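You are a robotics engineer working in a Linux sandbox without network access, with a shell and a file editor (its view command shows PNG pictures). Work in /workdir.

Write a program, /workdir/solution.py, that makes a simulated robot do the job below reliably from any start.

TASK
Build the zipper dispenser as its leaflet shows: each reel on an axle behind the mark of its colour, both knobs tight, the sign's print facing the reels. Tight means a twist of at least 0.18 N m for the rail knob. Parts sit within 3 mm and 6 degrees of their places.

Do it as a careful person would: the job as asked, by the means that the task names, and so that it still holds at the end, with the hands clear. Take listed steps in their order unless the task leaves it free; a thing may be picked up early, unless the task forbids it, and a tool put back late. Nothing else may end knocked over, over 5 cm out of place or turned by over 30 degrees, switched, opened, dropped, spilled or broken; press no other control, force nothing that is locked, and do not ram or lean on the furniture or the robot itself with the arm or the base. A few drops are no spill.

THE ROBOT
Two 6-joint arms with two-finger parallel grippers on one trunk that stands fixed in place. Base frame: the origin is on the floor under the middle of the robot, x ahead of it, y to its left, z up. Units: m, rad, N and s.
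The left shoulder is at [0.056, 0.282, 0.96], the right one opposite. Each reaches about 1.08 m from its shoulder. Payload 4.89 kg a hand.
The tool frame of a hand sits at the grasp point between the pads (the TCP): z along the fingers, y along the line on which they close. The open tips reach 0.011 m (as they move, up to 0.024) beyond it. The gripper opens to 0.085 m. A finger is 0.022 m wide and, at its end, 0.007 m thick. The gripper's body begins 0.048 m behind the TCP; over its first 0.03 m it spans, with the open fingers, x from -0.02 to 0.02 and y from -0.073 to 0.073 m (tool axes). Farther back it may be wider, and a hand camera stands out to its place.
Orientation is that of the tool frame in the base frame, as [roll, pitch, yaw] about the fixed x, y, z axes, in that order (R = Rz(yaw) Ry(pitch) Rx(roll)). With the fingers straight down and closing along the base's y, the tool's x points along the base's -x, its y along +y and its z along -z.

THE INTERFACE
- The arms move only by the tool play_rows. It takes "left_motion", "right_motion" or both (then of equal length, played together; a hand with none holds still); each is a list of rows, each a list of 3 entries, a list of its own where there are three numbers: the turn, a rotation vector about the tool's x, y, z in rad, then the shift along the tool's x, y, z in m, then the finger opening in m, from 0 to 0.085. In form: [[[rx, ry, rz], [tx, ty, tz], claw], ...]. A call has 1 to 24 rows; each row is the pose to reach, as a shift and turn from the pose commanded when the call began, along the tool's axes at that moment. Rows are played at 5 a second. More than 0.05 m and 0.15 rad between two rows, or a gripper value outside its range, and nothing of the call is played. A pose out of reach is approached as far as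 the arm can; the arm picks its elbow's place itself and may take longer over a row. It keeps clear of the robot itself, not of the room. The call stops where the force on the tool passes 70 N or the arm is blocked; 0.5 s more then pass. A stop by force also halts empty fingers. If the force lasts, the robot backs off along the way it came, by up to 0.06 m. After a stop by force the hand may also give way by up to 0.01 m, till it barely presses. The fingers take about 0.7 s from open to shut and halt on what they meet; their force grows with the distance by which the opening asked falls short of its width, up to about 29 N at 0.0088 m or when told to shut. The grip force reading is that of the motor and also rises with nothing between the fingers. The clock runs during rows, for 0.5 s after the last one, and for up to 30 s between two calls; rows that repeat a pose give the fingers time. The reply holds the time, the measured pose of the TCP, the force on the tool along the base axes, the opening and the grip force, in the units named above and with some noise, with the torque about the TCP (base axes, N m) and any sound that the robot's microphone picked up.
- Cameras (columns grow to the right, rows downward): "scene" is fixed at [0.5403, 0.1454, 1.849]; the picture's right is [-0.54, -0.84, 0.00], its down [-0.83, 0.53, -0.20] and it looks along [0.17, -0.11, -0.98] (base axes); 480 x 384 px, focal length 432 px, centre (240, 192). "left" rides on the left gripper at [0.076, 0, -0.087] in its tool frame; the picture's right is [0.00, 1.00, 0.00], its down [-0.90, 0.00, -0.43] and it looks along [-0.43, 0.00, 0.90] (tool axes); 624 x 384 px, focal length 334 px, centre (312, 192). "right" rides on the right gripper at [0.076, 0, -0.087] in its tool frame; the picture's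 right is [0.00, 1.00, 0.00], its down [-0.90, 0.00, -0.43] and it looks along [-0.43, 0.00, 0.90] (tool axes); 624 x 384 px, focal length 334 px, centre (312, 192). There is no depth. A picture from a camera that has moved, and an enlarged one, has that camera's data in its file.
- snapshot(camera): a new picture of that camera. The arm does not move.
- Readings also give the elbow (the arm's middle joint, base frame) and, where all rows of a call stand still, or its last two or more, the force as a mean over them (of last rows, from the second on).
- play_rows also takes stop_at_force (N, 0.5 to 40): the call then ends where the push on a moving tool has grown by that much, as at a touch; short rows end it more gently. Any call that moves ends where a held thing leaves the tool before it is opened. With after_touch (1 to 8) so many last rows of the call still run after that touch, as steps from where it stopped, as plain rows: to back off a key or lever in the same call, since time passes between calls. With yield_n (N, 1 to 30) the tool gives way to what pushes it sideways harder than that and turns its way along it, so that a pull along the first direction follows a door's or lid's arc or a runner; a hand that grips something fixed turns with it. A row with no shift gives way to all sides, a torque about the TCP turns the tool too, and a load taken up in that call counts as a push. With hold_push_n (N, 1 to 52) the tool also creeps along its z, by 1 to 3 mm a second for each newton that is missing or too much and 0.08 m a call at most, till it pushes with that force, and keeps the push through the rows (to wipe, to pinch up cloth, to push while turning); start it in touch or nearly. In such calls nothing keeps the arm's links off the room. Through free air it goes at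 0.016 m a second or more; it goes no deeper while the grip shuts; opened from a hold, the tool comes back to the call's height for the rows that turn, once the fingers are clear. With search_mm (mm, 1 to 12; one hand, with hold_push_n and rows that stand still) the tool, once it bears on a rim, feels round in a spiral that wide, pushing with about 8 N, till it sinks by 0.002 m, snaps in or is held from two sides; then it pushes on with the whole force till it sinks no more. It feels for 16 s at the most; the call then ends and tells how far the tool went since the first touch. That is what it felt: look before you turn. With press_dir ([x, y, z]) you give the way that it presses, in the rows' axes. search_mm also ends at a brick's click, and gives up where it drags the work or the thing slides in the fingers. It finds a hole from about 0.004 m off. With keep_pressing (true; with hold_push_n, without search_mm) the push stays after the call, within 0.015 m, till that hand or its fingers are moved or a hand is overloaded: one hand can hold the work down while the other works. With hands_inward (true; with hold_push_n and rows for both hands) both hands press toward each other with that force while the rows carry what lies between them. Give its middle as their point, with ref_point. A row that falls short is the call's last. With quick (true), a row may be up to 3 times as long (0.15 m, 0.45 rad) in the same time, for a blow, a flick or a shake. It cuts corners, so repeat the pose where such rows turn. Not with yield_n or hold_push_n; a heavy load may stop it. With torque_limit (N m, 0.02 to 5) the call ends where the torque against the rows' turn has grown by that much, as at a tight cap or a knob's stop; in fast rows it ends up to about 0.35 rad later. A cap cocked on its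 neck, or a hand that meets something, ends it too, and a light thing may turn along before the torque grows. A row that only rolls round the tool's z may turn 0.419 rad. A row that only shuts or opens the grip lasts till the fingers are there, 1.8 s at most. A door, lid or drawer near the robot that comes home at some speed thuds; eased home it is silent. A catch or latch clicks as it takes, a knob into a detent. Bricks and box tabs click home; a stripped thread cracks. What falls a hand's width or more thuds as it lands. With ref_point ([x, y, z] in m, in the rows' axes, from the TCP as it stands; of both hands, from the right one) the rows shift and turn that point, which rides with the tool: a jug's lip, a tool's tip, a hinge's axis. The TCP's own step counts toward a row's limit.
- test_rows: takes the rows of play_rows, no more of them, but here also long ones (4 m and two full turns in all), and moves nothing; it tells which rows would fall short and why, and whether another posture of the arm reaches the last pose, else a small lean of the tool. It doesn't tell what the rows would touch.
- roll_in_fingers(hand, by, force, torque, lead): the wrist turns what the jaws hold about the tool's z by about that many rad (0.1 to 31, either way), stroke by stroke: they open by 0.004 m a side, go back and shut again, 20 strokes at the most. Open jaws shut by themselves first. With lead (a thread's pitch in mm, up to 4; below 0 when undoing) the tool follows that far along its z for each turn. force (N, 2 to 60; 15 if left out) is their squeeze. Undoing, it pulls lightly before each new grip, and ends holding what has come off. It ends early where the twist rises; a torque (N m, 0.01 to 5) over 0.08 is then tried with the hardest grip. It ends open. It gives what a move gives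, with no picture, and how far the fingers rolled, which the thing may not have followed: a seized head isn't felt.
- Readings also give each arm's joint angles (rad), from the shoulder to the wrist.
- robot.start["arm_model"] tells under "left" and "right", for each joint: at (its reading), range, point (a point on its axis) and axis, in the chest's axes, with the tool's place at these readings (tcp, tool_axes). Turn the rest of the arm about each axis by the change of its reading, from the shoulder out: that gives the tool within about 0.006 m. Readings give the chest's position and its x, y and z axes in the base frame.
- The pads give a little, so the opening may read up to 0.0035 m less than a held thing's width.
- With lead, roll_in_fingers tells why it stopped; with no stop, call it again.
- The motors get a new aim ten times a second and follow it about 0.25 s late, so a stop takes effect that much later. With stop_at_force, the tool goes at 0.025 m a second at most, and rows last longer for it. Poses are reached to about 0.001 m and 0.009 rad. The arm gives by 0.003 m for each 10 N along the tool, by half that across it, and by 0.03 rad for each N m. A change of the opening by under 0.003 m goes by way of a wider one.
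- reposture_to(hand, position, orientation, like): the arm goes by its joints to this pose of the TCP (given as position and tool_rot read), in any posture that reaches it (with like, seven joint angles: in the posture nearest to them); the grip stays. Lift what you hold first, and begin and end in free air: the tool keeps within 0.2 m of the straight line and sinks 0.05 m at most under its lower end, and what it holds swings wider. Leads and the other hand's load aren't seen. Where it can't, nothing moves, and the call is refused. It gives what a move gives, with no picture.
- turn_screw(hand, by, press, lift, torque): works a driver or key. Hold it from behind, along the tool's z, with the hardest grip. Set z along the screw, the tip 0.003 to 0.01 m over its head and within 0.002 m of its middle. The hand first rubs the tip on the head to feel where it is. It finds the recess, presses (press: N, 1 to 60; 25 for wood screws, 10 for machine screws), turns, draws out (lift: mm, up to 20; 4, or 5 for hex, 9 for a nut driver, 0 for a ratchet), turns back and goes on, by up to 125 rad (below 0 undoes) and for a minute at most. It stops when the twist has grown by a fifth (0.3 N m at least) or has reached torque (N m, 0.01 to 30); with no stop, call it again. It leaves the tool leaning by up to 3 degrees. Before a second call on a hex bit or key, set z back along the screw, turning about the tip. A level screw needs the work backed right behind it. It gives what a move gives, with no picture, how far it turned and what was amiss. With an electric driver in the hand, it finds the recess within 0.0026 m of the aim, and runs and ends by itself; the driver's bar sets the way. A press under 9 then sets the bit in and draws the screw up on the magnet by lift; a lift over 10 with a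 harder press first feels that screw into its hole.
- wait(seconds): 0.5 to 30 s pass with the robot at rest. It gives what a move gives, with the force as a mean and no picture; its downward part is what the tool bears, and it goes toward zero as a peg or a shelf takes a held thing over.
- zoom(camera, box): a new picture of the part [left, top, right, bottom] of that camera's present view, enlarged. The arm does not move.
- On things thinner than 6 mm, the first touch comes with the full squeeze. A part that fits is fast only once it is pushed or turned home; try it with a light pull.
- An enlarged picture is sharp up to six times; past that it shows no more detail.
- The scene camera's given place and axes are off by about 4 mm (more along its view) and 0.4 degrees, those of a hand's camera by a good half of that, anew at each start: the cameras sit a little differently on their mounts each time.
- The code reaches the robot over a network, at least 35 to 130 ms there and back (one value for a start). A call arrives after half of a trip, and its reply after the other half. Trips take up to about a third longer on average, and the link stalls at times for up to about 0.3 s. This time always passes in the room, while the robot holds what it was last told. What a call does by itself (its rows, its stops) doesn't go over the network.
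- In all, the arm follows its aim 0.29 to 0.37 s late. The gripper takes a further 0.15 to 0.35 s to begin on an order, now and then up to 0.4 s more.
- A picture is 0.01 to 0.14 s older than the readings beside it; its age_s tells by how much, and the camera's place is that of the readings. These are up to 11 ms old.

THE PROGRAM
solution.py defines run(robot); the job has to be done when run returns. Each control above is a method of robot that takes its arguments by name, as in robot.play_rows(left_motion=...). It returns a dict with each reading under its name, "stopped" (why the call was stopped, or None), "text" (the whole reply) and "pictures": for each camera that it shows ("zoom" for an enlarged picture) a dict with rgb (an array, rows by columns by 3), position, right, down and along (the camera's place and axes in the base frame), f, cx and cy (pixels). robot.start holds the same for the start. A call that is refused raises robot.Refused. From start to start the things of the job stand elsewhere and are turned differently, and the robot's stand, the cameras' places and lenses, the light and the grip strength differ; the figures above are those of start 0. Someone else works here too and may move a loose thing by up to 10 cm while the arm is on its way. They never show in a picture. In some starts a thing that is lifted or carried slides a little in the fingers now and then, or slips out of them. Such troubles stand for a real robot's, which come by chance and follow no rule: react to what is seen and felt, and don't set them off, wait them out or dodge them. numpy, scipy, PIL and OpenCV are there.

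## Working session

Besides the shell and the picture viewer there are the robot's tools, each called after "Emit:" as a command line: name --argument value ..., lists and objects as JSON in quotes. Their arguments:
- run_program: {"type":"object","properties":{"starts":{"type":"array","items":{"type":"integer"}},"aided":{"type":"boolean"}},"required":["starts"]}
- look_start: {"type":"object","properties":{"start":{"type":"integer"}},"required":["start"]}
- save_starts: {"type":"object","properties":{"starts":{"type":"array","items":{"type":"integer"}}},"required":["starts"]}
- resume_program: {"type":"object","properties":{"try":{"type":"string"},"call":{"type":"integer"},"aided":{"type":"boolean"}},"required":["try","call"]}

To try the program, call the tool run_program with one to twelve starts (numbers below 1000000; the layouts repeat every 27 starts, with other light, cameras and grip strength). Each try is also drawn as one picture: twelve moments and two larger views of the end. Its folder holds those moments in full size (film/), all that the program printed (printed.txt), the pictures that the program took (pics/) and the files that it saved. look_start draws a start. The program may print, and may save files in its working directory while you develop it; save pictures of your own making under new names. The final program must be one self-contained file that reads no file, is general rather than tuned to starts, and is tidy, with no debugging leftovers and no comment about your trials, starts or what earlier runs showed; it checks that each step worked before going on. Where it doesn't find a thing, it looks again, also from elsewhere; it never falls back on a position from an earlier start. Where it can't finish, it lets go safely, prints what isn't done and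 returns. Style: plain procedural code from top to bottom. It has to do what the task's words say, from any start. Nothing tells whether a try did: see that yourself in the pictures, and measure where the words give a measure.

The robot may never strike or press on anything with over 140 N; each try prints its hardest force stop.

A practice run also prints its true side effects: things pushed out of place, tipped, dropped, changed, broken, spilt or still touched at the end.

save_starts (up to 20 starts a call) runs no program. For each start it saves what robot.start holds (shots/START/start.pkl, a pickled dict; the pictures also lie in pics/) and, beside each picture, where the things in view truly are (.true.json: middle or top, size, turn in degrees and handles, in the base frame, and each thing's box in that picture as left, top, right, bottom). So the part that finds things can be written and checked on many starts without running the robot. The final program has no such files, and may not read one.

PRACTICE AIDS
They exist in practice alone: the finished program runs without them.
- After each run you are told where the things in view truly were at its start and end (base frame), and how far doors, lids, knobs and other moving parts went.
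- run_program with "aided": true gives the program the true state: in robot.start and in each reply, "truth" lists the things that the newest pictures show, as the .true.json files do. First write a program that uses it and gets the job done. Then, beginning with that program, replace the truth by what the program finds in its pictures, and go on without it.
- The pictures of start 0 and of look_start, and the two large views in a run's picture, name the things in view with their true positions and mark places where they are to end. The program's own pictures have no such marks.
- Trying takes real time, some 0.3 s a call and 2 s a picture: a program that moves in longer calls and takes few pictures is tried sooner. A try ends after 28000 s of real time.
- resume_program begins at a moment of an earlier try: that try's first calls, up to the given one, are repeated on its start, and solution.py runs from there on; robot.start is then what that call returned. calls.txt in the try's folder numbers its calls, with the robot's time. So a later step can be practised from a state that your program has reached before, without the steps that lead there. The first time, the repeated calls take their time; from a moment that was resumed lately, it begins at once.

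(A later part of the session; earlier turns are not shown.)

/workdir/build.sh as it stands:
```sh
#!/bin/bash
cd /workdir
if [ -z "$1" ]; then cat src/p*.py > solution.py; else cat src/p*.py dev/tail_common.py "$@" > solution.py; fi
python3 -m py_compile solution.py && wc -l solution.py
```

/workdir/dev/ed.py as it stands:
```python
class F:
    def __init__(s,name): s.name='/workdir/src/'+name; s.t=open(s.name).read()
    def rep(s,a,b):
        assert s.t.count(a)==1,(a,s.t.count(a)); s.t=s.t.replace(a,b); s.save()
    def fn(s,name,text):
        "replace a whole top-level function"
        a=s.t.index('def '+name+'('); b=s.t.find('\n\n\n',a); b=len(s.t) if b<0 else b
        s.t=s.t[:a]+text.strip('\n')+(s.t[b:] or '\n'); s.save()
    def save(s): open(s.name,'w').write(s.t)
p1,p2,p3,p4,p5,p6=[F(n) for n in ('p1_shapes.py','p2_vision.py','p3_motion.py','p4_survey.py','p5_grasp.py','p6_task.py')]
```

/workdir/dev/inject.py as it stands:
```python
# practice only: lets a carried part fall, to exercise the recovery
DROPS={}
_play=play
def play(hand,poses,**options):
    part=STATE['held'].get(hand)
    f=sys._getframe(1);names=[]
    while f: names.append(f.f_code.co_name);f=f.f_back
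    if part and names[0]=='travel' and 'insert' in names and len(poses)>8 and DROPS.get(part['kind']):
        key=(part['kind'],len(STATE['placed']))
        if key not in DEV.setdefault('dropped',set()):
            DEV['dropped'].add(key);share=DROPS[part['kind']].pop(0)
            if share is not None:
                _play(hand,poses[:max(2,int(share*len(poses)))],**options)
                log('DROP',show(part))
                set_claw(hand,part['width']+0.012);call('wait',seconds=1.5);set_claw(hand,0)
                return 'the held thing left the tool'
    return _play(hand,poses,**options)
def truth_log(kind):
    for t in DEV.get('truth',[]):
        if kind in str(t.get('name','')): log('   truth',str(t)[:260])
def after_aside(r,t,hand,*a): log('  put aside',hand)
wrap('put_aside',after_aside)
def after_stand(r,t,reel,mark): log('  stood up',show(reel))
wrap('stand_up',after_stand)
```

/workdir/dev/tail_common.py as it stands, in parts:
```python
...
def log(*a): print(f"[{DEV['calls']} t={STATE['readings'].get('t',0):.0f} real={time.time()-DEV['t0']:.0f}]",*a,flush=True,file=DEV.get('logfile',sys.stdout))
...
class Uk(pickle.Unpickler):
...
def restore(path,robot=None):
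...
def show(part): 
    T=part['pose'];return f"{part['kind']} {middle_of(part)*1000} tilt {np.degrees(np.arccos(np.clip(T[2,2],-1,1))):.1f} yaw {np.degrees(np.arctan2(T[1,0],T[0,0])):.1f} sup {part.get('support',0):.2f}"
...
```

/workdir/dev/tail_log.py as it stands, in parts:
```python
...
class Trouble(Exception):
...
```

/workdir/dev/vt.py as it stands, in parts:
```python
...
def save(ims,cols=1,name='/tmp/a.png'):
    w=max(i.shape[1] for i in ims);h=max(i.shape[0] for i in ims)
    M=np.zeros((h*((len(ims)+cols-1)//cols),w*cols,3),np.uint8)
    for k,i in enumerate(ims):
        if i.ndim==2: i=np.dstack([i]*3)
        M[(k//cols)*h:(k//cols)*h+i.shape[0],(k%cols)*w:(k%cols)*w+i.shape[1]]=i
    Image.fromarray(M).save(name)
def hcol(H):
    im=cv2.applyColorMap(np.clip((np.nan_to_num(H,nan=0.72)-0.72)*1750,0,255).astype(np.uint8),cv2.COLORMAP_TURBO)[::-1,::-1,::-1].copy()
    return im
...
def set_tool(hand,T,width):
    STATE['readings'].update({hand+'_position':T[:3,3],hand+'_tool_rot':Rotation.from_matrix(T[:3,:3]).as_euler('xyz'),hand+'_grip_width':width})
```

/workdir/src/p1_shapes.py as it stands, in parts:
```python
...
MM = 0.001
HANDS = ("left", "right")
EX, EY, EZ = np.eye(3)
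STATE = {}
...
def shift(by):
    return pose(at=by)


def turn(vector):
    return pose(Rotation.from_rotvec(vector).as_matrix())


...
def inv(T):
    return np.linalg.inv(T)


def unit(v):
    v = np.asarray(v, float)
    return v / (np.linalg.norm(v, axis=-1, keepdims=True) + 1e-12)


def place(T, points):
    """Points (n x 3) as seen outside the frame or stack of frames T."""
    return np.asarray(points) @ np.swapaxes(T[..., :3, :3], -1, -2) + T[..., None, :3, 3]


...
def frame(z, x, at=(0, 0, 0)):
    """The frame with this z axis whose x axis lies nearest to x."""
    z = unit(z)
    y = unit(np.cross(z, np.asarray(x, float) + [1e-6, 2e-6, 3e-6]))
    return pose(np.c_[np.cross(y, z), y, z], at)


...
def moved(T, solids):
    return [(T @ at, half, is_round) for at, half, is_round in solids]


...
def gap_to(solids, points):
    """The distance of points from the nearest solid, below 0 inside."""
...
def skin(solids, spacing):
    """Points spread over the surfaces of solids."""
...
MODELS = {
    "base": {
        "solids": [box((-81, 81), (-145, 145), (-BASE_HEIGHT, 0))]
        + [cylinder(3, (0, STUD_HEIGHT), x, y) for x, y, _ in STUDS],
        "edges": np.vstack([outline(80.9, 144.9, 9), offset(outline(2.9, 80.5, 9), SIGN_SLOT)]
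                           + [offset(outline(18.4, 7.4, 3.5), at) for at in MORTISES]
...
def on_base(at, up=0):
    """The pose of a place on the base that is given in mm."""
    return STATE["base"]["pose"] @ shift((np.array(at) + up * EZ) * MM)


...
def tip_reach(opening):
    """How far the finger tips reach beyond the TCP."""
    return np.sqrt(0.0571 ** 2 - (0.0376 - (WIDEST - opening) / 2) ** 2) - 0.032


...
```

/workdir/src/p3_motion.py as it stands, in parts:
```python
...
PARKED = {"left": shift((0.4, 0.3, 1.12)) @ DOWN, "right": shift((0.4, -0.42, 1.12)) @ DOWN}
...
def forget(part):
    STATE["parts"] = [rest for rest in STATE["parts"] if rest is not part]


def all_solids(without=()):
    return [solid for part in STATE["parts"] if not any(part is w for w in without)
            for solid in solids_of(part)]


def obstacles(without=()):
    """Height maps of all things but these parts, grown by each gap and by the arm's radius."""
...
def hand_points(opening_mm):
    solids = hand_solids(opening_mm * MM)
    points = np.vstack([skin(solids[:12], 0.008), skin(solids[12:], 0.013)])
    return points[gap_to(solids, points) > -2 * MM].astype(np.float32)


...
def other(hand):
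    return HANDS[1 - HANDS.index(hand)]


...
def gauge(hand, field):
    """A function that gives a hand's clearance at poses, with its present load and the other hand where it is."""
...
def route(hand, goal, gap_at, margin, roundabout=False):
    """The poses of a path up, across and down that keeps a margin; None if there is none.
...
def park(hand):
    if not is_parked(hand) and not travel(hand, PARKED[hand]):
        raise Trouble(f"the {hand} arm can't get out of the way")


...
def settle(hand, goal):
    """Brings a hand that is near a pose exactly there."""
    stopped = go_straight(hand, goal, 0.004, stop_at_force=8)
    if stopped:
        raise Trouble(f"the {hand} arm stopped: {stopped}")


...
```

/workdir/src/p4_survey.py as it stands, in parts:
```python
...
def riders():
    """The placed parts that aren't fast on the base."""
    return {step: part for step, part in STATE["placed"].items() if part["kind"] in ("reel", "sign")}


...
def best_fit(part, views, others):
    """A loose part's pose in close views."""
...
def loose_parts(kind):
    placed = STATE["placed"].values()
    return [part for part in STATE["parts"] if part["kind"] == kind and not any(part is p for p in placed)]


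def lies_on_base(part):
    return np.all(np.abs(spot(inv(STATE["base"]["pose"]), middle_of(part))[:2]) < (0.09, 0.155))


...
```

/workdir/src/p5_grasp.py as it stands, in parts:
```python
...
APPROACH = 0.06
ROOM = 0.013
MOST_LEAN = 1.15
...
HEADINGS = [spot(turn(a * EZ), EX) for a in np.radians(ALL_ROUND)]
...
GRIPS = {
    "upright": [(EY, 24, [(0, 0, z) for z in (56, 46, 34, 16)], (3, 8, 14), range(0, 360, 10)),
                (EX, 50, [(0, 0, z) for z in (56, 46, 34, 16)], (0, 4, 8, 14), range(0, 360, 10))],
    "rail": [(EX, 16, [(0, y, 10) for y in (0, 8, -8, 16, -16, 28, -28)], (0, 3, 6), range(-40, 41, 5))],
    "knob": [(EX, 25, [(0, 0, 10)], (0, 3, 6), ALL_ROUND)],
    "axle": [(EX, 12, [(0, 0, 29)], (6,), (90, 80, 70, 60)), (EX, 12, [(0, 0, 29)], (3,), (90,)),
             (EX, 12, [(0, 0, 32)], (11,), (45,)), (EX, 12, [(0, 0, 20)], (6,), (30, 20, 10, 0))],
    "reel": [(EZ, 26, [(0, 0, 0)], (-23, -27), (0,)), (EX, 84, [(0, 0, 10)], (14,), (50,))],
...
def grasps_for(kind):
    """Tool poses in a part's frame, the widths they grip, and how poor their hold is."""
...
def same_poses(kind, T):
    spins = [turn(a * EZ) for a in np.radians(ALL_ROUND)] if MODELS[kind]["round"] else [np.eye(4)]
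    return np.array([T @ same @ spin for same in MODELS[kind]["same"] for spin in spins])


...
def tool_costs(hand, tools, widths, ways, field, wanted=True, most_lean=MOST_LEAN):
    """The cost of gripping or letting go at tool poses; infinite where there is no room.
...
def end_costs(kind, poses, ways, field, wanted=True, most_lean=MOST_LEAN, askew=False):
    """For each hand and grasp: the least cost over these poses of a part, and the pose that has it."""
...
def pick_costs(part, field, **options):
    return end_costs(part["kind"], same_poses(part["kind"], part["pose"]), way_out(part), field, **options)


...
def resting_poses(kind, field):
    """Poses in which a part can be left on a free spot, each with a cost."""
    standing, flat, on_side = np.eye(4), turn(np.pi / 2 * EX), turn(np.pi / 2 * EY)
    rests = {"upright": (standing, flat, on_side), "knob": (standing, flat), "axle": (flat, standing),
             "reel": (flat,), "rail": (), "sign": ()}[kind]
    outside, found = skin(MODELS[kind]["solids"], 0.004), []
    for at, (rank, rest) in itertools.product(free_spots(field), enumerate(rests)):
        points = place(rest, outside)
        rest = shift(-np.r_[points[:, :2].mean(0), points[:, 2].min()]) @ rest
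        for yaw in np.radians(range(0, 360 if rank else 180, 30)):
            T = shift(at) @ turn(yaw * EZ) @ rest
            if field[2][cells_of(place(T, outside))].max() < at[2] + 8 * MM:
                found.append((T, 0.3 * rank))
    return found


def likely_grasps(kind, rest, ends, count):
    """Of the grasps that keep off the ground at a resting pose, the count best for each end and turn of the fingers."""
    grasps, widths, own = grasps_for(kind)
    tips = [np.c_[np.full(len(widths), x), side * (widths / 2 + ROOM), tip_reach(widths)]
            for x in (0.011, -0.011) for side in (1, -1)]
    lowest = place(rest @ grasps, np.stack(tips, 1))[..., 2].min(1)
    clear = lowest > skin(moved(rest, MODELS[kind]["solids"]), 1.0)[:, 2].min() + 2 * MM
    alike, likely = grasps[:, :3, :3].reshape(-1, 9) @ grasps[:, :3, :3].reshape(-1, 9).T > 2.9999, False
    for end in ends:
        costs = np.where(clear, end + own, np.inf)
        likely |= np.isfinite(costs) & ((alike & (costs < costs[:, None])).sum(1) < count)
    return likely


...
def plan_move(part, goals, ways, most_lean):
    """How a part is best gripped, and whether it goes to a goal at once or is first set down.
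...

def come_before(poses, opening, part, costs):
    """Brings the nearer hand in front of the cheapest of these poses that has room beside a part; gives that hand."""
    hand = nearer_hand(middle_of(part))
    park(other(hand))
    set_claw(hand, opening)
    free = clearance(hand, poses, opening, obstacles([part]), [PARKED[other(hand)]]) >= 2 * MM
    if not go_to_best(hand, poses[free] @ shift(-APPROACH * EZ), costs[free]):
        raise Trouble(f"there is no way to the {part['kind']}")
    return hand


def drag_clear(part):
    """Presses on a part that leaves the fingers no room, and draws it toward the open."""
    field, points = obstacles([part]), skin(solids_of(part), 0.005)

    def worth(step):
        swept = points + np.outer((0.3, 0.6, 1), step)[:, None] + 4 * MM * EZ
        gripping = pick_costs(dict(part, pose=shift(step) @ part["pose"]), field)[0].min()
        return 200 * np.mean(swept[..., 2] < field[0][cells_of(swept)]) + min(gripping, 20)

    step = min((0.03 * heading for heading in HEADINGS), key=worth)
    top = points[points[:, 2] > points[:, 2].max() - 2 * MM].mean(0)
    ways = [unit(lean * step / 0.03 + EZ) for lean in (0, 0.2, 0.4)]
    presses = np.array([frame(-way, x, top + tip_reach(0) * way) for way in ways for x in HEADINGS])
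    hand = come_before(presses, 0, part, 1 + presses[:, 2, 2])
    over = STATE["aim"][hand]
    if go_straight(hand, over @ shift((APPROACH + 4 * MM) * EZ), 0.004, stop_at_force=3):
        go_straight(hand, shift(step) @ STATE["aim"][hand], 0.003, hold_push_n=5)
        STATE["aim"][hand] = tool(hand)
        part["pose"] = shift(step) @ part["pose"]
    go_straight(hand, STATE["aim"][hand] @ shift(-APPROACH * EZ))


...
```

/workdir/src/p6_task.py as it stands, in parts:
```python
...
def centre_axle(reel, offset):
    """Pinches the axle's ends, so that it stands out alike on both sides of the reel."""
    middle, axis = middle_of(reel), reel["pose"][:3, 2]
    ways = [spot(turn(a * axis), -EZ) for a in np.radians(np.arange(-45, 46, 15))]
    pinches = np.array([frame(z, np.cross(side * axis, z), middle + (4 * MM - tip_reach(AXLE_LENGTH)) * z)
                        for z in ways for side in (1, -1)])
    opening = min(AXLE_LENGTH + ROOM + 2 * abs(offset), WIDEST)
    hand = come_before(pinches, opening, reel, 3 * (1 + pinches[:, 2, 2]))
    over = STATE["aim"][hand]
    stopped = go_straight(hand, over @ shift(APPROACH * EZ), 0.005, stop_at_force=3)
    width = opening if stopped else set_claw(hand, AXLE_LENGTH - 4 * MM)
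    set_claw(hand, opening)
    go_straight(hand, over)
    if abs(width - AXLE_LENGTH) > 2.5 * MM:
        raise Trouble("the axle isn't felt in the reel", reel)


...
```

```bash
cd /workdir && grep -n "^CELL\|^MAP_" src/p2_vision.py; cat > /tmp/t.py <<'EOF'
exec(open('/workdir/dev/vt.py').read())
GRIPS['axle'][-1]=(EX, 12, [(0, 0, z) for z in (20,10,2)], (6,0), (30, 20, 10, 0))
G,w,c=grasps_for('axle');print(len(w),c)
is_in_reach=lambda *a:True
Uk.memo_.clear();restore(glob.glob('/workdir/runs/026_start9/ck_1615*')[0])
reel=[p for p in loose_parts('reel')][0]
axle=[p for p in loose_parts('axle') if lies_on_base(p)][0];print(show(axle))
axle.update(best_fit(axle,axle['views'],all_solids([axle])));print(show(axle))
for p in riders().values(): forget(p)
field=obstacles([axle])
print(pick_costs(axle,field)[0].min(0))
T=same_poses('axle',axle['pose'])[:,None]@G
T=T[T[...,2,2]<-0.5]
sol=all_solids([axle])
g=np.array([gap_to(sol,place(t,hand_points(25))).min() for t in T]);o=np.argsort(-g)[:5];print(g[o]*1000,T[o][:,:3,2],T[o][:,:3,3]*1000)
save([cv2.resize(hcol(field[0])[150:330,150:400],None,fx=4,fy=4,interpolation=cv2.INTER_NEAREST)])
EOF
python3 /tmp/t.py
```

```text
290:CELL = 0.002
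291:MAP_CORNER = np.array([-0.34, -0.72, -0.06])
292:MAP_CELLS = (350, 720, 130)
60 [0.9 0.6 0.9 0.6 0.9 0.6 1.  0.8 1.  0.8 0.9 0.7 0.5 0.4 0.5 0.4 0.5 0.5 0.5 0.5 0.9 0.8 0.9 0.8 0.9 0.8 0.8 0.8 0.2 0.1 0.2 0.2 0.2 0.2 0.2 0.2 0.4 0.3 0.3 0.3 0.3 0.3 0.3 0.3 0.  0.  0.  0.  0.
 0.  0.  0.  0.2 0.2 0.1 0.1 0.1 0.1 0.1 0.1]
axle [811.6  99.3 787.3] tilt 24.0 yaw 153.5 sup 0.74
axle [811.7 102.7 795.1] tilt 24.0 yaw 153.5 sup 0.90
[inf inf inf inf inf inf inf inf inf inf inf inf inf inf inf inf inf inf inf inf inf inf inf inf inf inf inf inf inf inf inf inf inf inf inf inf 1.5 1.6 inf inf inf inf inf inf inf inf inf inf inf
 inf inf inf inf inf inf inf inf inf inf inf]
[ 0.1  0.1 -0.5 -0.5 -0.9] [[-0.   0.1 -1. ]
 [-0.   0.1 -1. ]
 [-0.   0.1 -1. ]
 [-0.   0.1 -1. ]
 [-0.   0.1 -1. ]] [[812.6 104.1 829.2]
 [812.6 104.1 829.2]
 [812.4 104.8 823.2]
 [812.4 104.8 823.2]
 [812.3 101.5 815.9]]
```

```bash
cd /workdir && python3 - <<'EOF'
exec(open('dev/ed.py').read())
p5.rep("(EX, 12, [(0, 0, 20)], (6,), (30, 20, 10, 0))],","(EX, 12, [(0, 0, 20), (0, 0, 10)], (0, 6), (30, 20, 10, 0))],")
p5.fn('come_before','''
def come_before(poses, opening, part):
    """Brings a hand in front of the best of these poses beside a part; gives that hand."""
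    field = obstacles([part])
    costs = np.array([tool_costs(hand, poses, max(opening - ROOM, 0), 0 * EZ, field) for hand in HANDS])
    for side, n in zip(*np.unravel_index(np.argsort(costs, None)[:min(np.isfinite(costs).sum(), 4)], costs.shape)):
        hand = HANDS[side]
        park(other(hand))
        set_claw(hand, opening)
        if travel(hand, poses[n] @ shift(-APPROACH * EZ)):
            return hand
    raise Trouble(f"there is no way to the {part['kind']}")
''')
p5.rep('''    presses = np.array([frame(-way, x, top + tip_reach(0) * way) for way in ways for x in HEADINGS])
    hand = come_before(presses, 0, part, 1 + presses[:, 2, 2])
    over = STATE["aim"][hand]
''','''    presses = np.array([frame(-way, x, top + tip_reach(0) * way) @ shift(aside * MM * EX)
                        for aside in (0, 2, -2, 4, -4, 6, -6, 8, -8) for way in ways for x in HEADINGS])
    hand = come_before(presses, 0, part)
    over = STATE["aim"][hand]
    settle(hand, over)
''')
p6.rep("come_before(pinches, opening, reel, 3 * (1 + pinches[:, 2, 2]))","come_before(pinches, opening, reel)")
p5.rep('''    costs = np.array([tool_costs(hand, poses, max(opening - ROOM, 0), 0 * EZ, field) for hand in HANDS])
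    for side, n in zip(*np.unravel_index(np.argsort(costs, None)[:min(np.isfinite(costs).sum(), 4)], costs.shape)):
''','''    costs = np.array([tool_costs(hand, poses, max(opening - ROOM, 0), 0 * EZ, field) for hand in HANDS])
    order = np.argsort(costs, None, "stable")[:min(np.isfinite(costs).sum(), 4)]
    for side, n in zip(*np.unravel_index(order, costs.shape)):
''')
p5.rep('''    over = STATE["aim"][hand]
    settle(hand, over)
''','''    over = STATE["aim"][hand]
''')
p5.rep('''        if travel(hand, poses[n] @ shift(-APPROACH * EZ)):
            return hand''','''        if travel(hand, poses[n] @ shift(-APPROACH * EZ)):
            settle(hand, poses[n] @ shift(-APPROACH * EZ))
            return hand''')
EOF
cat > /tmp/t.py <<'EOF'
exec(open('/workdir/dev/vt.py').read())
is_in_reach=lambda *a:True
Uk.memo_.clear();restore(glob.glob('/workdir/runs/026_start9/ck_1615*')[0])
reel=[p for p in loose_parts('reel')][0]
axle=[p for p in loose_parts('axle') if lies_on_base(p)][0];print(show(axle))
axle.update(best_fit(axle,axle['views'],all_solids([axle])));print(show(axle))
goals=same_poses('axle',reel['pose']);ways=0.043*goals[:,:3,2]
for h in HANDS: set_tool(h,PARKED[h],0.03);STATE['aim'][h]=PARKED[h]
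for p in riders().values(): forget(p)
def test():
    t=time.time();plan=plan_move(axle,goals,ways,MOST_LEAN);print(plan['cost'],plan.get('rest'),time.time()-t)
    if np.isfinite(plan['cost']): print(plan['hand'],(plan['from']@inv(plan['grip']))[:3,2],plan['to'][:3,2],plan['to'][:3,3])
test()
def travel(hand,T,*a):
    print('  travel',hand,T[:3,0],T[:3,2],T[:3,3]*1000,route(hand,T,gauge(hand,obstacles()),4*MM) is not None);return True
def go_straight(hand,T,*a,**k):
    if 'hold_push_n' in k: print('  drag',(T-STATE['aim'][hand])[:3,3]*1000)
    return 'stop_at_force' in k
set_claw=settle=lambda *a:0
for dx,dy,yaw in [(0,0,0),(0,8,0),(-15,0,10),(0,0,20)]:
    axle['pose']=on_base((11+dx,28+dy,6))@turn(np.radians(yaw)*EZ)@turn(np.pi/2*EY);print('case',dx,dy,yaw);test()
    try: drag_clear(axle);test()
    except Trouble as e: print(e)
for reel in loose_parts('reel'):
    try: centre_axle(reel,0)
    except Trouble: pass
EOF
python3 /tmp/t.py
```

```text
axle [811.6  99.3 787.3] tilt 24.0 yaw 153.5 sup 0.74
axle [811.7 102.7 795.1] tilt 24.0 yaw 153.5 sup 0.90
inf None 66.42022371292114
case 0 0 0
inf None 0.2500581741333008
  travel left [0. 1. 0.] [ 0.  0. -1.] [812.2 100.3 865.4] True
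  drag [29.   7.8  0. ]
2.896112031930511 None 0.1757950782775879
left [ 0.  0. -1.] [-0.  1. -0.] [0.9 0.4 0.8]
case 0 8 0
inf None 0.2449321746826172
  travel left [0. 1. 0.] [ 0.  0. -1.] [812.3 102.3 865.4] True
  drag [-26. -15.   0.]
3.1764898446391516 None 0.1650083065032959
left [ 0.  0. -1.] [ 0. -1.  0.] [0.9 0.4 0.8]
case -15 0 10
inf None 0.22559857368469238
  travel left [0. 1. 0.] [ 0.  0. -1.] [797.2 100.3 865.4] True
  drag [30.  0.  0.]
inf None 0.24234890937805176
case 0 0 20
inf None 0.23242807388305664
  travel left [0. 1. 0.] [ 0.  0. -1.] [812.2 100.3 865.4] True
  drag [29.   7.8  0. ]
2.8929548175847586 None 0.1672980785369873
left [ 0.  0. -1.] [-0.  1. -0.] [0.9 0.4 0.8]
  travel left [-1. -0.  0.] [ 0.  0. -1.] [862.5 418.1 869.4] True
  travel left [-1.  0.  0.] [ 0.  0. -1.] [862.2 298.4 869.3] True
  travel left [-1.  0.  0.] [ 0.  0. -1.] [744.7 418.7 868.2] True
```

```bash
cd /workdir && python3 - <<'EOF'
exec(open('dev/ed.py').read())
p5.rep('''def come_before(poses, opening, part):
    """Brings a hand in front of the best of these poses beside a part; gives that hand."""''','''def come_before(poses, opening, part, onward=0 * EZ):
    """Brings a hand in front of the best of these poses at a part, with room to go onward; gives that hand or None."""''')
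p5.rep("max(opening - ROOM, 0), 0 * EZ, field)","max(opening - ROOM, 0), onward, field)")
p5.rep('''            return hand
    raise Trouble(f"there is no way to the {part['kind']}")
''','''            return hand
    return None
''')
a=p5.t.index('    step = min((0.03 * heading');b=p5.t.index('    over = STATE["aim"][hand]\n    if go_straight(hand, over @ shift((APPROACH + 4')
p5.t=p5.t[:a]+'''    top = points[points[:, 2] > points[:, 2].max() - 2 * MM].mean(0)
    for step in sorted((0.032 * heading for heading in HEADINGS), key=worth)[:8]:
        ways = [unit(lean * unit(step) + EZ) for lean in (0, 0.2, 0.4)]
        presses = [frame(-way, x, top + tip_reach(0) * way) @ shift(aside * MM * EX)
                   for aside in (0, 2, -2, 4, -4, 6, -6, 8, -8) for way in ways for x in HEADINGS]
        hand = come_before(np.array(presses), 0, part, step)
        if hand:
            break
    else:
        raise Trouble(f"there is no way to the {part['kind']}")
'''+p5.t[b:];p5.save()
p6.rep('''    hand = come_before(pinches, opening, reel)
''','''    hand = come_before(pinches, opening, reel)
    if not hand:
        raise Trouble("there is no way to the axle's ends")
''')
p5.rep('''        for yaw in np.radians(range(0, 360 if rank else 180, 30)):''','''        for yaw in np.radians(range(0, 1 if MODELS[kind]["round"] and rest[2, 2] > 0.9 else 360 if rank else 180, 30)):''')
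EOF
cat >> /tmp/t.py <<'EOF'
axle.update(best_fit(dict(axle,pose=shift((0.8117,0.1027,0.7951))@frame((0.18,0.365,0.91),EX)),axle['views'],all_solids([axle])));print(show(axle))
field=obstacles([axle]);picking=pick_costs(axle,field);placing=end_costs('axle',goals,ways,field);print(picking[0].min(0),placing[0].min(0))
for T,c in resting_poses('axle',field):
    if c: print(T[:3,3],likely_grasps('axle',T,(picking[0].min(0),placing[0].min(0),0),2).nonzero()[0],np.isfinite(pick_costs({'kind':'axle','pose':T},field)[0].min(0)).nonzero()[0])
EOF
python3 /tmp/t.py
```

```text
axle [811.6  99.3 787.3] tilt 24.0 yaw 153.5 sup 0.74
axle [811.7 102.7 795.1] tilt 24.0 yaw 153.5 sup 0.90
inf None 10.23988127708435
case 0 0 0
inf None 0.2483510971069336
  travel left [0. 1. 0.] [ 0.  0. -1.] [812.2 100.3 865.4] True
  drag [32.  0.  0.]
2.974717586092685 None 0.18039941787719727
left [ 0.  0. -1.] [-0.  1. -0.] [0.9 0.4 0.8]
case 0 8 0
inf None 0.250943660736084
  travel left [0. 1. 0.] [ 0.  0. -1.] [812.3 102.3 865.4] True
  drag [32.  0.  0.]
2.933981956536315 None 0.1730971336364746
left [ 0.  0. -1.] [-0.  1. -0.] [0.9 0.4 0.8]
case -15 0 10
inf None 0.24446988105773926
  travel left [0. 1. 0.] [ 0.  0. -1.] [797.2 100.3 865.4] True
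  drag [32.  0.  0.]
inf None 0.2577025890350342
case 0 0 20
inf None 0.25432825088500977
  travel left [0. 1. 0.] [ 0.  0. -1.] [812.2 100.3 865.4] True
  drag [32.  0.  0.]
2.9124936483662442 None 0.1808931827545166
left [ 0.  0. -1.] [-0.  1. -0.] [0.9 0.4 0.8]
  travel left [-1. -0.  0.] [ 0.  0. -1.] [862.5 418.1 869.4] True
  travel left [-1.  0.  0.] [ 0.  0. -1.] [862.2 298.4 869.3] True
  travel left [-1.  0.  0.] [ 0.  0. -1.] [744.7 418.7 868.2] True
axle [811.7 102.7 795.2] tilt 24.0 yaw -0.5 sup 0.90
[inf inf inf inf inf inf inf inf inf inf inf inf inf inf inf inf inf inf inf inf inf inf inf inf inf inf inf inf 1.5 1.6 inf inf inf inf inf inf inf inf inf inf inf inf inf inf] [1.5 1.5 0.8 0.8 0.8 0.8 inf inf 1.5 1.5 inf inf inf inf inf inf inf inf inf inf inf inf inf inf inf inf inf inf inf inf inf inf inf inf inf inf inf inf inf inf inf inf inf inf]
[0.7 0.1 0.8] [ 0  1  2  3  4  5  6  7  8  9 10 11 28 29 30 31 32 33 34 35 36 37 38 39 40 41 42 43] [ 6  7 10 11 12 13 14 15 16 17 18 19 20 21 22 23 24 25 26 27 28 29 30 31 32 33 34 35 36 37 38 39 40 41 42 43]
[1.  0.3 0.8] [ 0  1  2  3  4  5  6  7  8  9 10 11 28 29 30 31 32 33 34 35 36 37 38 39 40 41 42 43] [10 11 12 13 14 15 16 17 20 21 22 23 24 25 28 29 30 31 32 33 36 37 38 39 40 41]
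[1.  0.4 0.8] [ 0  1  2  3  4  5  6  7  8  9 10 11 28 29 30 31 32 33 34 35 36 37 38 39 40 41 42 43] [10 11 12 13 14 15 16 17 20 21 22 23 24 25 28 29 30 31 32 33 36 37 38 39 40 41]
[ 1.  -0.3  0.8] [ 0  1  2  3  4  5  6  7  8  9 10 11 28 29 30 31 32 33 34 35 36 37 38 39 40 41 42 43] [ 6  7 10 11 12 13 14 15 16 17 20 21 22 23 24 25 28 29 30 31 32 33 36 37 38 39 40 41]
[0.7 0.2 0.8] [ 0  1  2  3  4  5  6  7  8  9 10 11 28 29 30 31 32 33 34 35 36 37 38 39 40 41 42 43] [ 6  7 10 11 12 13 14 15 16 17 18 19 20 21 22 23 24 25 26 27 28 29 30 31 32 33 34 35 36 37 38 39 40 41 42 43]
[ 0.8 -0.4  0.8] [ 0  1  2  3  4  5  6  7  8  9 10 11 28 29 30 31 32 33 34 35 36 37 38 39 40 41 42 43] [ 6  7 10 11 12 13 14 15 16 17 18 19 20 21 22 23 24 25 26 27 28 29 30 31 32 33 34 35 36 37 38 39 40 41 42 43]
[0.7 0.5 0.8] [ 0  1  2  3  4  5  6  7  8  9 10 11 28 29 30 31 32 33 34 35 36 37 38 39 40 41 42 43] [ 6  7 10 11 12 13 14 15 16 17 20 21 22 23 24 25 28 29 30 31 32 33 36 37 38 39 40 41]
[ 0.7 -0.1  0.8] [ 0  1  2  3  4  5  6  7  8  9 10 11 28 29 30 31 32 33 34 35 36 37 38 39 40 41 42 43] [ 6  7 10 11 12 13 14 15 16 17 18 19 20 21 22 23 24 25 26 27 28 29 30 31 32 33 34 35 36 37 38 39 40 41 42 43]
[ 0.9 -0.4  0.8] [ 0  1  2  3  4  5  6  7  8  9 10 11 28 29 30 31 32 33 34 35 36 37 38 39 40 41 42 43] [ 6  7 10 11 12 13 14 15 16 17 18 19 20 21 22 23 24 25 26 27 28 29 30 31 32 33 34 35 36 37 38 39 40 41 42 43]
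```

```bash
cd /workdir && python3 - <<'EOF'
exec(open('dev/ed.py').read())
p5.rep('''(EX, 12, [(0, 0, 32)], (11,), (45,)), (EX, 12, [(0, 0, 20), (0, 0, 10)], (0, 6), (30, 20, 10, 0))],''','''(EX, 12, [(0, 0, 32)], (11,), (45,)), (EX, 12, [(0, 0, 0)], (-5.5,), (47,)),
             (EX, 12, [(0, 0, 20), (0, 0, 10)], (0, 6), (30, 20, 10, 0))],''')
p5.rep('''    lowest = place(rest @ grasps, np.stack(tips, 1))[..., 2].min(1)
    clear = lowest > skin(moved(rest, MODELS[kind]["solids"]), 1.0)[:, 2].min() + 2 * MM
''','''    tools = (same_poses(kind, rest) if MODELS[kind]["round"] else rest[None])[:, None] @ grasps
    room = place(tools, np.stack(tips, 1))[..., 2].min(-1) - skin(moved(rest, MODELS[kind]["solids"]), 0.004)[:, 2].min()
    clear = np.any((room > 1.2 * MM) & (tools[..., 2, 2] < 0), 0)
''')
EOF
sed -i '/^for dx,dy/,$d' /tmp/t.py; cat >> /tmp/t.py <<'EOF'
axle['pose']=shift((0.72,0.36,0.7735));test()
axle['pose']=shift((0.80,0.36,0.7735));test()
axle['pose']=shift((0.72,-0.3,0.755))@turn(np.pi/2*EX);test()
EOF
python3 /tmp/t.py
```

```text
axle [811.6  99.3 787.3] tilt 24.0 yaw 153.5 sup 0.74
axle [811.7 102.7 795.1] tilt 24.0 yaw 153.5 sup 0.90
10.965044591870909 True 9.323521852493286
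left [-0.   0.1 -1. ] [-0.  0.  1.] [ 0.7 -0.1  0.8]
7.2167245227753725 True 6.187928915023804
left [ 0.7  0.2 -0.7] [ 1. -0.  0.] [0.7 0.2 0.8]
7.224648116538675 True 5.775188207626343
left [ 0.6  0.4 -0.7] [ 1. -0.  0.] [0.7 0.2 0.8]
6.081120657066434 True 5.237478971481323
right [-0.  0. -1.] [0.9 0.5 0. ] [0.7 0.1 0.8]
```

```bash
cd /workdir && cat > /tmp/run.py <<'EOF'
MOST_TRIES=3
_begin=begin
def begin(robot):
    _begin(robot)
    h=int(robot.start['pictures']['scene']['rgb'].astype(int).sum())
    if h%2==0: DROPS.update(reel=[None,0.15+0.1*(h//2%4)])
    log('drops',DROPS)
EOF
./build.sh dev/tail_log.py dev/inject.py /tmp/run.py
```

```text
2615 solution.py
```

Emit:
run_program --starts '[4,10,12,13,14,15,16]' --aided true

```text
start 4: the program ran to its end; ended at 2611 s after 1719 calls; force stops 0; side effects: none; picture: runs/027_start4/film.png
truly, at the start (base frame, m): slotted upright middle [0.81, -0.45, 0.781], turned 10.0 degrees; slotted upright middle [0.719, -0.463, 0.781], turned 135.0 degrees; slotted upright middle [0.951, -0.143, 0.76], turned 28.0 degrees; slotted upright middle [0.945, -0.298, 0.781], turned -21.0 degrees; slotted upright middle [0.602, -0.141, 0.781], turned -179.0 degrees; reel axle middle [0.652, 0.308, 0.767], turned 180.0 degrees; black zipper tape reel middle [0.744, 0.198, 0.791], turned -180.0 degrees; reel axle middle [0.652, 0.218, 0.767], turned -180.0 degrees; pink zipper tape reel middle [0.862, 0.318, 0.791], turned -180.0 degrees; reel axle middle [0.647, -0.242, 0.767], turned -180.0 degrees; teal zipper tape reel middle [0.744, 0.318, 0.791], turned -180.0 degrees; reel axle middle [0.647, -0.332, 0.767], turned 180.0 degrees; yellow zipper tape reel middle [0.862, 0.198, 0.791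], turned -180.0 degrees; guide rail middle [0.657, -0.027, 0.756], turned -90.0 degrees; header sign middle [0.894, -0.297, 0.828], turned -90.0 degrees; rail knob middle [0.654, 0.153, 0.759], turned -90.0 degrees
truly, at the end (base frame, m): slotted upright middle [0.813, -0.081, 0.796], turned 90.0 degrees; slotted upright middle [0.812, 0.031, 0.796], turned -90.0 degrees; slotted upright middle [0.813, -0.137, 0.796], turned 91.0 degrees; slotted upright middle [0.813, -0.025, 0.796], turned 91.0 degrees; slotted upright middle [0.812, 0.087, 0.796], turned 91.0 degrees; reel axle middle [0.653, 0.308, 0.767], turned 180.0 degrees; black zipper tape reel middle [0.744, 0.198, 0.791], turned 180.0 degrees; reel axle middle [0.653, 0.218, 0.767], turned 180.0 degrees; pink zipper tape reel middle [0.862, 0.318, 0.791], turned 180.0 degrees; reel axle middle [0.647, -0.242, 0.767], turned 180.0 degrees; teal zipper tape reel middle [0.744, 0.318, 0.791], turned 180.0 degrees; reel axle middle [0.647, -0.332, 0.767], turned 180.0 degrees; yellow zipper tape reel middle [0.862, 0.198, 0.791], turned 180.0 degrees; guide rail middle [0.736, -0.025, 0.778], turned -89.0 degrees; header sign middle [0.897, -0.297, 0.828], turned -90.0 degrees; rail knob middle [0.735, 0.102, 0.795], turned -118.0 degrees
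Looking the bench over again: the right arm stopped on its way: stopped in row 8 (right hand): the held thing left the tool; the commanded pose is now the measured one
Looking the bench over again: the fingers missed the knob
Looking the bench over again: the knob had to be drawn clear
Trying again: the knob had to be drawn clear
Looking the bench over again: the knob had to be drawn clear
Looking the bench over again: the knob had to be drawn clear
Not done: knob 2, reel 1, reel 2, reel 3, reel 4, sign

start 10: the program ran to its end; ended at 2712 s after 1558 calls; force stops 0; side effects: none; picture: runs/027_start10/film.png
truly, at the start (base frame, m): slotted upright middle [0.802, -0.359, 0.781], turned 125.0 degrees; slotted upright middle [0.964, 0.059, 0.757], turned 172.0 degrees; slotted upright middle [0.69, -0.402, 0.752], turned -73.0 degrees; slotted upright middle [0.851, -0.271, 0.791], turned -100.0 degrees; slotted upright middle [0.952, -0.242, 0.781], turned -120.0 degrees; reel axle middle [0.653, 0.408, 0.767], turned 180.0 degrees; black zipper tape reel middle [0.744, 0.298, 0.791], turned 180.0 degrees; reel axle middle [0.653, 0.318, 0.767], turned 180.0 degrees; pink zipper tape reel middle [0.863, 0.418, 0.791], turned 180.0 degrees; reel axle middle [0.646, -0.142, 0.767], turned 0.0 degrees; teal zipper tape reel middle [0.745, 0.418, 0.791], turned 180.0 degrees; reel axle middle [0.646, -0.232, 0.767], turned 0.0 degrees; yellow zipper tape reel middle [0.862, 0.298, 0.791], turned 180.0 degrees; guide rail middle [0.657, 0.073, 0.756], turned -90.0 degrees; header sign middle [0.894, -0.197, 0.828], turned -90.0 degrees; rail knob middle [0.654, 0.253, 0.759], turned -90.0 degrees
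truly, at the end (base frame, m): slotted upright middle [0.815, 0.13, 0.796], turned -90.0 degrees; slotted upright middle [0.814, 0.018, 0.796], turned -90.0 degrees; slotted upright middle [0.814, 0.074, 0.796], turned 90.0 degrees; slotted upright middle [0.815, 0.186, 0.796], turned -91.0 degrees; slotted upright middle [0.814, -0.038, 0.796], turned -90.0 degrees; black zipper tape reel middle [0.815, 0.159, 0.82], turned 180.0 degrees; reel axle middle [0.814, 0.102, 0.821], turned 0.0 degrees; pink zipper tape reel middle [0.815, 0.101, 0.82], turned 0.0 degrees; reel axle middle [0.815, 0.159, 0.821], turned 180.0 degrees; teal zipper tape reel middle [0.815, 0.047, 0.82], turned 180.0 degrees; reel axle middle [0.815, 0.047, 0.821], turned 180.0 degrees; yellow zipper tape reel middle [0.814, -0.01, 0.82], turned 180.0 degrees; guide rail middle [0.74, 0.074, 0.778], turned -90.0 degrees; header sign middle [0.871, 0.074, 0.831], turned -90.0 degrees; rail knob middle [0.739, 0.202, 0.795], turned -104.0 degrees; rail knob middle [0.738, -0.054, 0.795], turned -114.0 degrees
Looking the bench over again: the reel isn't where it was
Looking the bench over again: the reel isn't where it was
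Trying again: the fingers missed the axle
Trying again: the fingers met something at the reel
The dispenser is built.

start 12: the program ran to its end; ended at 2601 s after 1551 calls; force stops 0; side effects: none; picture: runs/027_start12/film.png
truly, at the start (base frame, m): slotted upright middle [0.944, -0.128, 0.781], turned -167.0 degrees; slotted upright middle [0.958, -0.302, 0.781], turned 113.0 degrees; slotted upright middle [0.835, -0.447, 0.781], turned 132.0 degrees; slotted upright middle [0.717, -0.232, 0.792], turned -90.0 degrees; slotted upright middle [0.712, -0.465, 0.781], turned 75.0 degrees; reel axle middle [0.653, 0.308, 0.767], turned 180.0 degrees; black zipper tape reel middle [0.744, 0.198, 0.791], turned 180.0 degrees; reel axle middle [0.653, 0.218, 0.767], turned 180.0 degrees; pink zipper tape reel middle [0.862, 0.318, 0.791], turned 180.0 degrees; reel axle middle [0.647, -0.242, 0.767], turned 180.0 degrees; teal zipper tape reel middle [0.744, 0.318, 0.791], turned 180.0 degrees; reel axle middle [0.647, -0.332, 0.767], turned 180.0 degrees; yellow zipper tape reel middle [0.862, 0.198, 0.791], turned 180.0 degrees; guide rail middle [0.6, -0.066, 0.747], turned 89.0 degrees; header sign middle [0.894, -0.297, 0.828], turned -90.0 degrees; rail knob middle [0.654, 0.153, 0.759], turned -90.0 degrees
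truly, at the end (base frame, m): slotted upright middle [0.812, -0.083, 0.796], turned -90.0 degrees; slotted upright middle [0.812, -0.139, 0.796], turned 90.0 degrees; slotted upright middle [0.813, 0.085, 0.796], turned -90.0 degrees; slotted upright middle [0.812, 0.029, 0.796], turned -91.0 degrees; slotted upright middle [0.812, -0.027, 0.796], turned -90.0 degrees; reel axle middle [0.812, -0.054, 0.821], turned 0.0 degrees; black zipper tape reel middle [0.813, 0.057, 0.82], turned 179.0 degrees; reel axle middle [0.813, 0.057, 0.821], turned 179.0 degrees; pink zipper tape reel middle [0.812, 0.001, 0.82], turned 180.0 degrees; reel axle middle [0.813, 0.001, 0.821], turned 0.0 degrees; teal zipper tape reel middle [0.812, -0.054, 0.82], turned -180.0 degrees; reel axle middle [0.812, -0.11, 0.821], turned 0.0 degrees; yellow zipper tape reel middle [0.812, -0.108, 0.82], turned 0.0 degrees; guide rail middle [0.736, -0.026, 0.778], turned 89.0 degrees; header sign middle [0.868, -0.027, 0.831], turned -90.0 degrees; rail knob middle [0.737, 0.101, 0.795], turned -102.0 degrees
Looking the bench over again: the right arm stopped on its way: stopped in row 8 (right hand): the held thing left the tool; the commanded pose is now the measured one
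Looking the bench over again: the reel isn't where it was
The dispenser is built.

start 13: the program ran to its end; ended at 2438 s after 1377 calls; force stops 0; side effects: none; picture: runs/027_start13/film.png
truly, at the start (base frame, m): slotted upright middle [0.76, -0.13, 0.792], turned -156.0 degrees; slotted upright middle [0.858, -0.215, 0.79], turned -5.0 degrees; slotted upright middle [0.777, -0.368, 0.781], turned 80.0 degrees; slotted upright middle [0.945, -0.264, 0.781], turned 53.0 degrees; slotted upright middle [0.599, -0.138, 0.781], turned 176.0 degrees; reel axle middle [0.653, 0.408, 0.767], turned 180.0 degrees; black zipper tape reel middle [0.744, 0.298, 0.791], turned 180.0 degrees; reel axle middle [0.653, 0.318, 0.767], turned 180.0 degrees; pink zipper tape reel middle [0.863, 0.418, 0.791], turned 180.0 degrees; reel axle middle [0.647, -0.142, 0.767], turned 0.0 degrees; teal zipper tape reel middle [0.745, 0.418, 0.791], turned 180.0 degrees; reel axle middle [0.647, -0.232, 0.767], turned 0.0 degrees; yellow zipper tape reel middle [0.862, 0.298, 0.791], turned 180.0 degrees; guide rail middle [0.625, 0.07, 0.756], turned -90.0 degrees; header sign middle [0.894, -0.197, 0.828], turned -90.0 degrees; rail knob middle [0.634, 0.258, 0.759], turned 51.0 degrees
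truly, at the end (base frame, m): slotted upright middle [0.813, 0.129, 0.796], turned 90.0 degrees; slotted upright middle [0.813, 0.073, 0.796], turned 90.0 degrees; slotted upright middle [0.813, 0.017, 0.796], turned 90.0 degrees; slotted upright middle [0.813, -0.039, 0.796], turned 90.0 degrees; slotted upright middle [0.813, 0.185, 0.796], turned 90.0 degrees; reel axle middle [0.812, 0.1, 0.821], turned 180.0 degrees; black zipper tape reel middle [0.813, 0.157, 0.82], turned -180.0 degrees; reel axle middle [0.813, -0.011, 0.821], turned 0.0 degrees; pink zipper tape reel middle [0.812, 0.101, 0.82], turned 1.0 degrees; reel axle middle [0.813, 0.156, 0.821], turned -180.0 degrees; teal zipper tape reel middle [0.813, 0.044, 0.82], turned -180.0 degrees; reel axle middle [0.813, 0.043, 0.821], turned -180.0 degrees; yellow zipper tape reel middle [0.813, -0.011, 0.82], turned 0.0 degrees; guide rail middle [0.737, 0.072, 0.778], turned -90.0 degrees; header sign middle [0.869, 0.073, 0.831], turned -90.0 degrees; rail knob middle [0.736, 0.201, 0.795], turned -1.0 degrees
Looking the bench over again: the left arm stopped on its way: the held thing left the tool
Trying again: the sign doesn't sit in its place
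The dispenser is built.

start 14: the program ran to its end; ended at 2106 s after 1116 calls; force stops 0; side effects: none; picture: runs/027_start14/film.png
truly, at the start (base frame, m): slotted upright middle [0.941, -0.08, 0.781], turned 154.0 degrees; slotted upright middle [0.804, -0.401, 0.781], turned -27.0 degrees; slotted upright middle [0.721, -0.39, 0.781], turned 74.0 degrees; slotted upright middle [0.941, -0.261, 0.781], turned 95.0 degrees; slotted upright middle [0.609, -0.255, 0.781], turned 7.0 degrees; reel axle middle [0.653, 0.358, 0.767], turned 180.0 degrees; black zipper tape reel middle [0.744, 0.248, 0.791], turned 180.0 degrees; reel axle middle [0.653, 0.268, 0.767], turned 180.0 degrees; pink zipper tape reel middle [0.862, 0.368, 0.791], turned 180.0 degrees; reel axle middle [0.647, -0.192, 0.767], turned 180.0 degrees; teal zipper tape reel middle [0.744, 0.368, 0.791], turned 180.0 degrees; reel axle middle [0.647, -0.282, 0.767], turned 180.0 degrees; yellow zipper tape reel middle [0.862, 0.248, 0.791], turned 180.0 degrees; guide rail middle [0.616, 0.005, 0.752], turned 87.0 degrees; header sign middle [0.894, -0.247, 0.828], turned -90.0 degrees; rail knob middle [0.654, 0.203, 0.759], turned -90.0 degrees
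truly, at the end (base frame, m): slotted upright middle [0.813, -0.033, 0.796], turned -90.0 degrees; slotted upright middle [0.812, 0.079, 0.796], turned 90.0 degrees; slotted upright middle [0.813, 0.023, 0.796], turned 90.0 degrees; slotted upright middle [0.813, -0.089, 0.796], turned 91.0 degrees; slotted upright middle [0.812, 0.135, 0.796], turned -90.0 degrees; reel axle middle [0.812, 0.051, 0.821], turned -179.0 degrees; black zipper tape reel middle [0.812, 0.107, 0.82], turned -180.0 degrees; reel axle middle [0.813, 0.107, 0.821], turned -180.0 degrees; pink zipper tape reel middle [0.812, 0.051, 0.82], turned -179.0 degrees; reel axle middle [0.813, -0.006, 0.821], turned -180.0 degrees; teal zipper tape reel middle [0.813, -0.005, 0.82], turned -180.0 degrees; reel axle middle [0.813, -0.06, 0.821], turned 0.0 degrees; yellow zipper tape reel middle [0.813, -0.061, 0.82], turned 1.0 degrees; guide rail middle [0.736, 0.023, 0.778], turned 90.0 degrees; header sign middle [0.867, 0.023, 0.831], turned -90.0 degrees; rail knob middle [0.736, 0.151, 0.795], turned -117.0 degrees
Trying again: the sign doesn't sit in its place
Trying again: the sign doesn't sit in its place
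The dispenser is built.

start 15: the program ran to its end; ended at 3060 s after 1891 calls; force stops 0; side effects: none; picture: runs/027_start15/film.png
truly, at the start (base frame, m): slotted upright middle [0.852, -0.182, 0.792], turned -90.0 degrees; slotted upright middle [0.77, -0.405, 0.781], turned -93.0 degrees; slotted upright middle [0.697, -0.37, 0.79], turned 22.0 degrees; slotted upright middle [0.797, -0.25, 0.786], turned 0.0 degrees; slotted upright middle [1.004, -0.238, 0.781], turned -104.0 degrees; reel axle middle [0.703, 0.358, 0.767], turned 180.0 degrees; black zipper tape reel middle [0.794, 0.248, 0.791], turned 180.0 degrees; reel axle middle [0.703, 0.268, 0.767], turned 180.0 degrees; pink zipper tape reel middle [0.912, 0.368, 0.791], turned 180.0 degrees; reel axle middle [0.697, -0.192, 0.767], turned 180.0 degrees; teal zipper tape reel middle [0.794, 0.368, 0.791], turned 180.0 degrees; reel axle middle [0.697, -0.282, 0.767], turned 180.0 degrees; yellow zipper tape reel middle [0.912, 0.248, 0.791], turned 180.0 degrees; guide rail middle [0.707, 0.023, 0.756], turned -90.0 degrees; header sign middle [0.944, -0.247, 0.828], turned -90.0 degrees; rail knob middle [0.703, 0.212, 0.759], turned 28.0 degrees
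truly, at the end (base frame, m): slotted upright middle [0.863, -0.034, 0.796], turned -90.0 degrees; slotted upright middle [0.864, 0.078, 0.796], turned -90.0 degrees; slotted upright middle [0.863, 0.023, 0.796], turned 90.0 degrees; slotted upright middle [0.863, 0.134, 0.796], turned 90.0 degrees; slotted upright middle [0.863, -0.089, 0.796], turned -90.0 degrees; reel axle middle [0.911, 0.401, 0.773], turned -123.0 degrees; black zipper tape reel middle [0.863, 0.107, 0.82], turned 180.0 degrees; reel axle middle [0.864, 0.106, 0.821], turned 180.0 degrees; pink zipper tape reel middle [0.863, 0.051, 0.82], turned 180.0 degrees; reel axle middle [0.864, -0.006, 0.821], turned 0.0 degrees; teal zipper tape reel middle [0.864, -0.006, 0.82], turned 0.0 degrees; reel axle middle [0.863, 0.05, 0.821], turned -1.0 degrees; yellow zipper tape reel middle [0.912, 0.248, 0.791], turned 180.0 degrees; guide rail middle [0.788, 0.022, 0.778], turned -90.0 degrees; header sign middle [0.947, -0.247, 0.828], turned -90.0 degrees; rail knob middle [0.788, 0.151, 0.795], turned -64.0 degrees
Looking the bench over again: the left arm stopped on its way: the held thing left the tool
Looking the bench over again: the left arm can't get out of the way
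Looking the bench over again: the axle isn't where it was
Trying again: the fingers missed the axle
Trying again: the fingers missed the axle
Looking the bench over again: the fingers missed the axle
Looking the bench over again: the axle isn't where it was
Not done: reel 4, sign

start 16: the program ran to its end; ended at 2965 s after 1762 calls; force stops 0; side effects: none; picture: runs/027_start16/film.png
truly, at the start (base frame, m): slotted upright middle [0.96, 0.1, 0.772], turned 9.0 degrees; slotted upright middle [0.689, -0.368, 0.781], turned 109.0 degrees; slotted upright middle [0.964, -0.221, 0.781], turned -6.0 degrees; slotted upright middle [0.848, -0.391, 0.765], turned -173.0 degrees; slotted upright middle [0.717, -0.197, 0.792], turned -90.0 degrees; reel axle middle [0.653, 0.408, 0.767], turned 180.0 degrees; black zipper tape reel middle [0.744, 0.298, 0.791], turned 180.0 degrees; reel axle middle [0.653, 0.318, 0.767], turned 180.0 degrees; pink zipper tape reel middle [0.863, 0.418, 0.791], turned 180.0 degrees; reel axle middle [0.647, -0.142, 0.767], turned 180.0 degrees; teal zipper tape reel middle [0.745, 0.418, 0.791], turned 180.0 degrees; reel axle middle [0.647, -0.232, 0.767], turned 180.0 degrees; yellow zipper tape reel middle [0.862, 0.298, 0.791], turned 180.0 degrees; guide rail middle [0.657, 0.073, 0.756], turned -90.0 degrees; header sign middle [0.894, -0.197, 0.828], turned -90.0 degrees; rail knob middle [0.654, 0.253, 0.759], turned -90.0 degrees
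truly, at the end (base frame, m): slotted upright middle [0.814, -0.038, 0.796], turned 90.0 degrees; slotted upright middle [0.815, 0.129, 0.796], turned -91.0 degrees; slotted upright middle [0.815, 0.073, 0.796], turned 89.0 degrees; slotted upright middle [0.814, 0.017, 0.796], turned -90.0 degrees; slotted upright middle [0.815, 0.185, 0.796], turned -90.0 degrees; reel axle middle [0.653, 0.407, 0.767], turned 180.0 degrees; black zipper tape reel middle [0.815, 0.157, 0.82], turned 179.0 degrees; reel axle middle [0.874, 0.348, 0.789], turned 180.0 degrees; pink zipper tape reel middle [0.874, 0.349, 0.79], turned 180.0 degrees; reel axle middle [0.815, 0.158, 0.821], turned 0.0 degrees; teal zipper tape reel middle [0.745, 0.417, 0.791], turned 180.0 degrees; reel axle middle [0.66, 0.175, 0.755], turned -123.0 degrees; yellow zipper tape reel middle [0.863, 0.297, 0.791], turned 180.0 degrees; guide rail middle [0.739, 0.073, 0.778], turned -90.0 degrees; header sign middle [0.897, -0.197, 0.828], turned -90.0 degrees; rail knob middle [0.738, -0.054, 0.795], turned -69.0 degrees
Trying again: the axle isn't felt in the reel
Trying again: the axle isn't felt in the reel
Looking the bench over again: the axle isn't where it was
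Trying again: the reel doesn't go in
Trying again: the axle isn't felt in the reel
Trying again: the fingers missed the axle
Looking the bench over again: the left arm stopped on its way: the held thing left the tool
Looking the bench over again: there is no way to the axle's ends
Looking the bench over again: there is no way to the axle's ends
Not done: reel 2, reel 3, reel 4, sign
```

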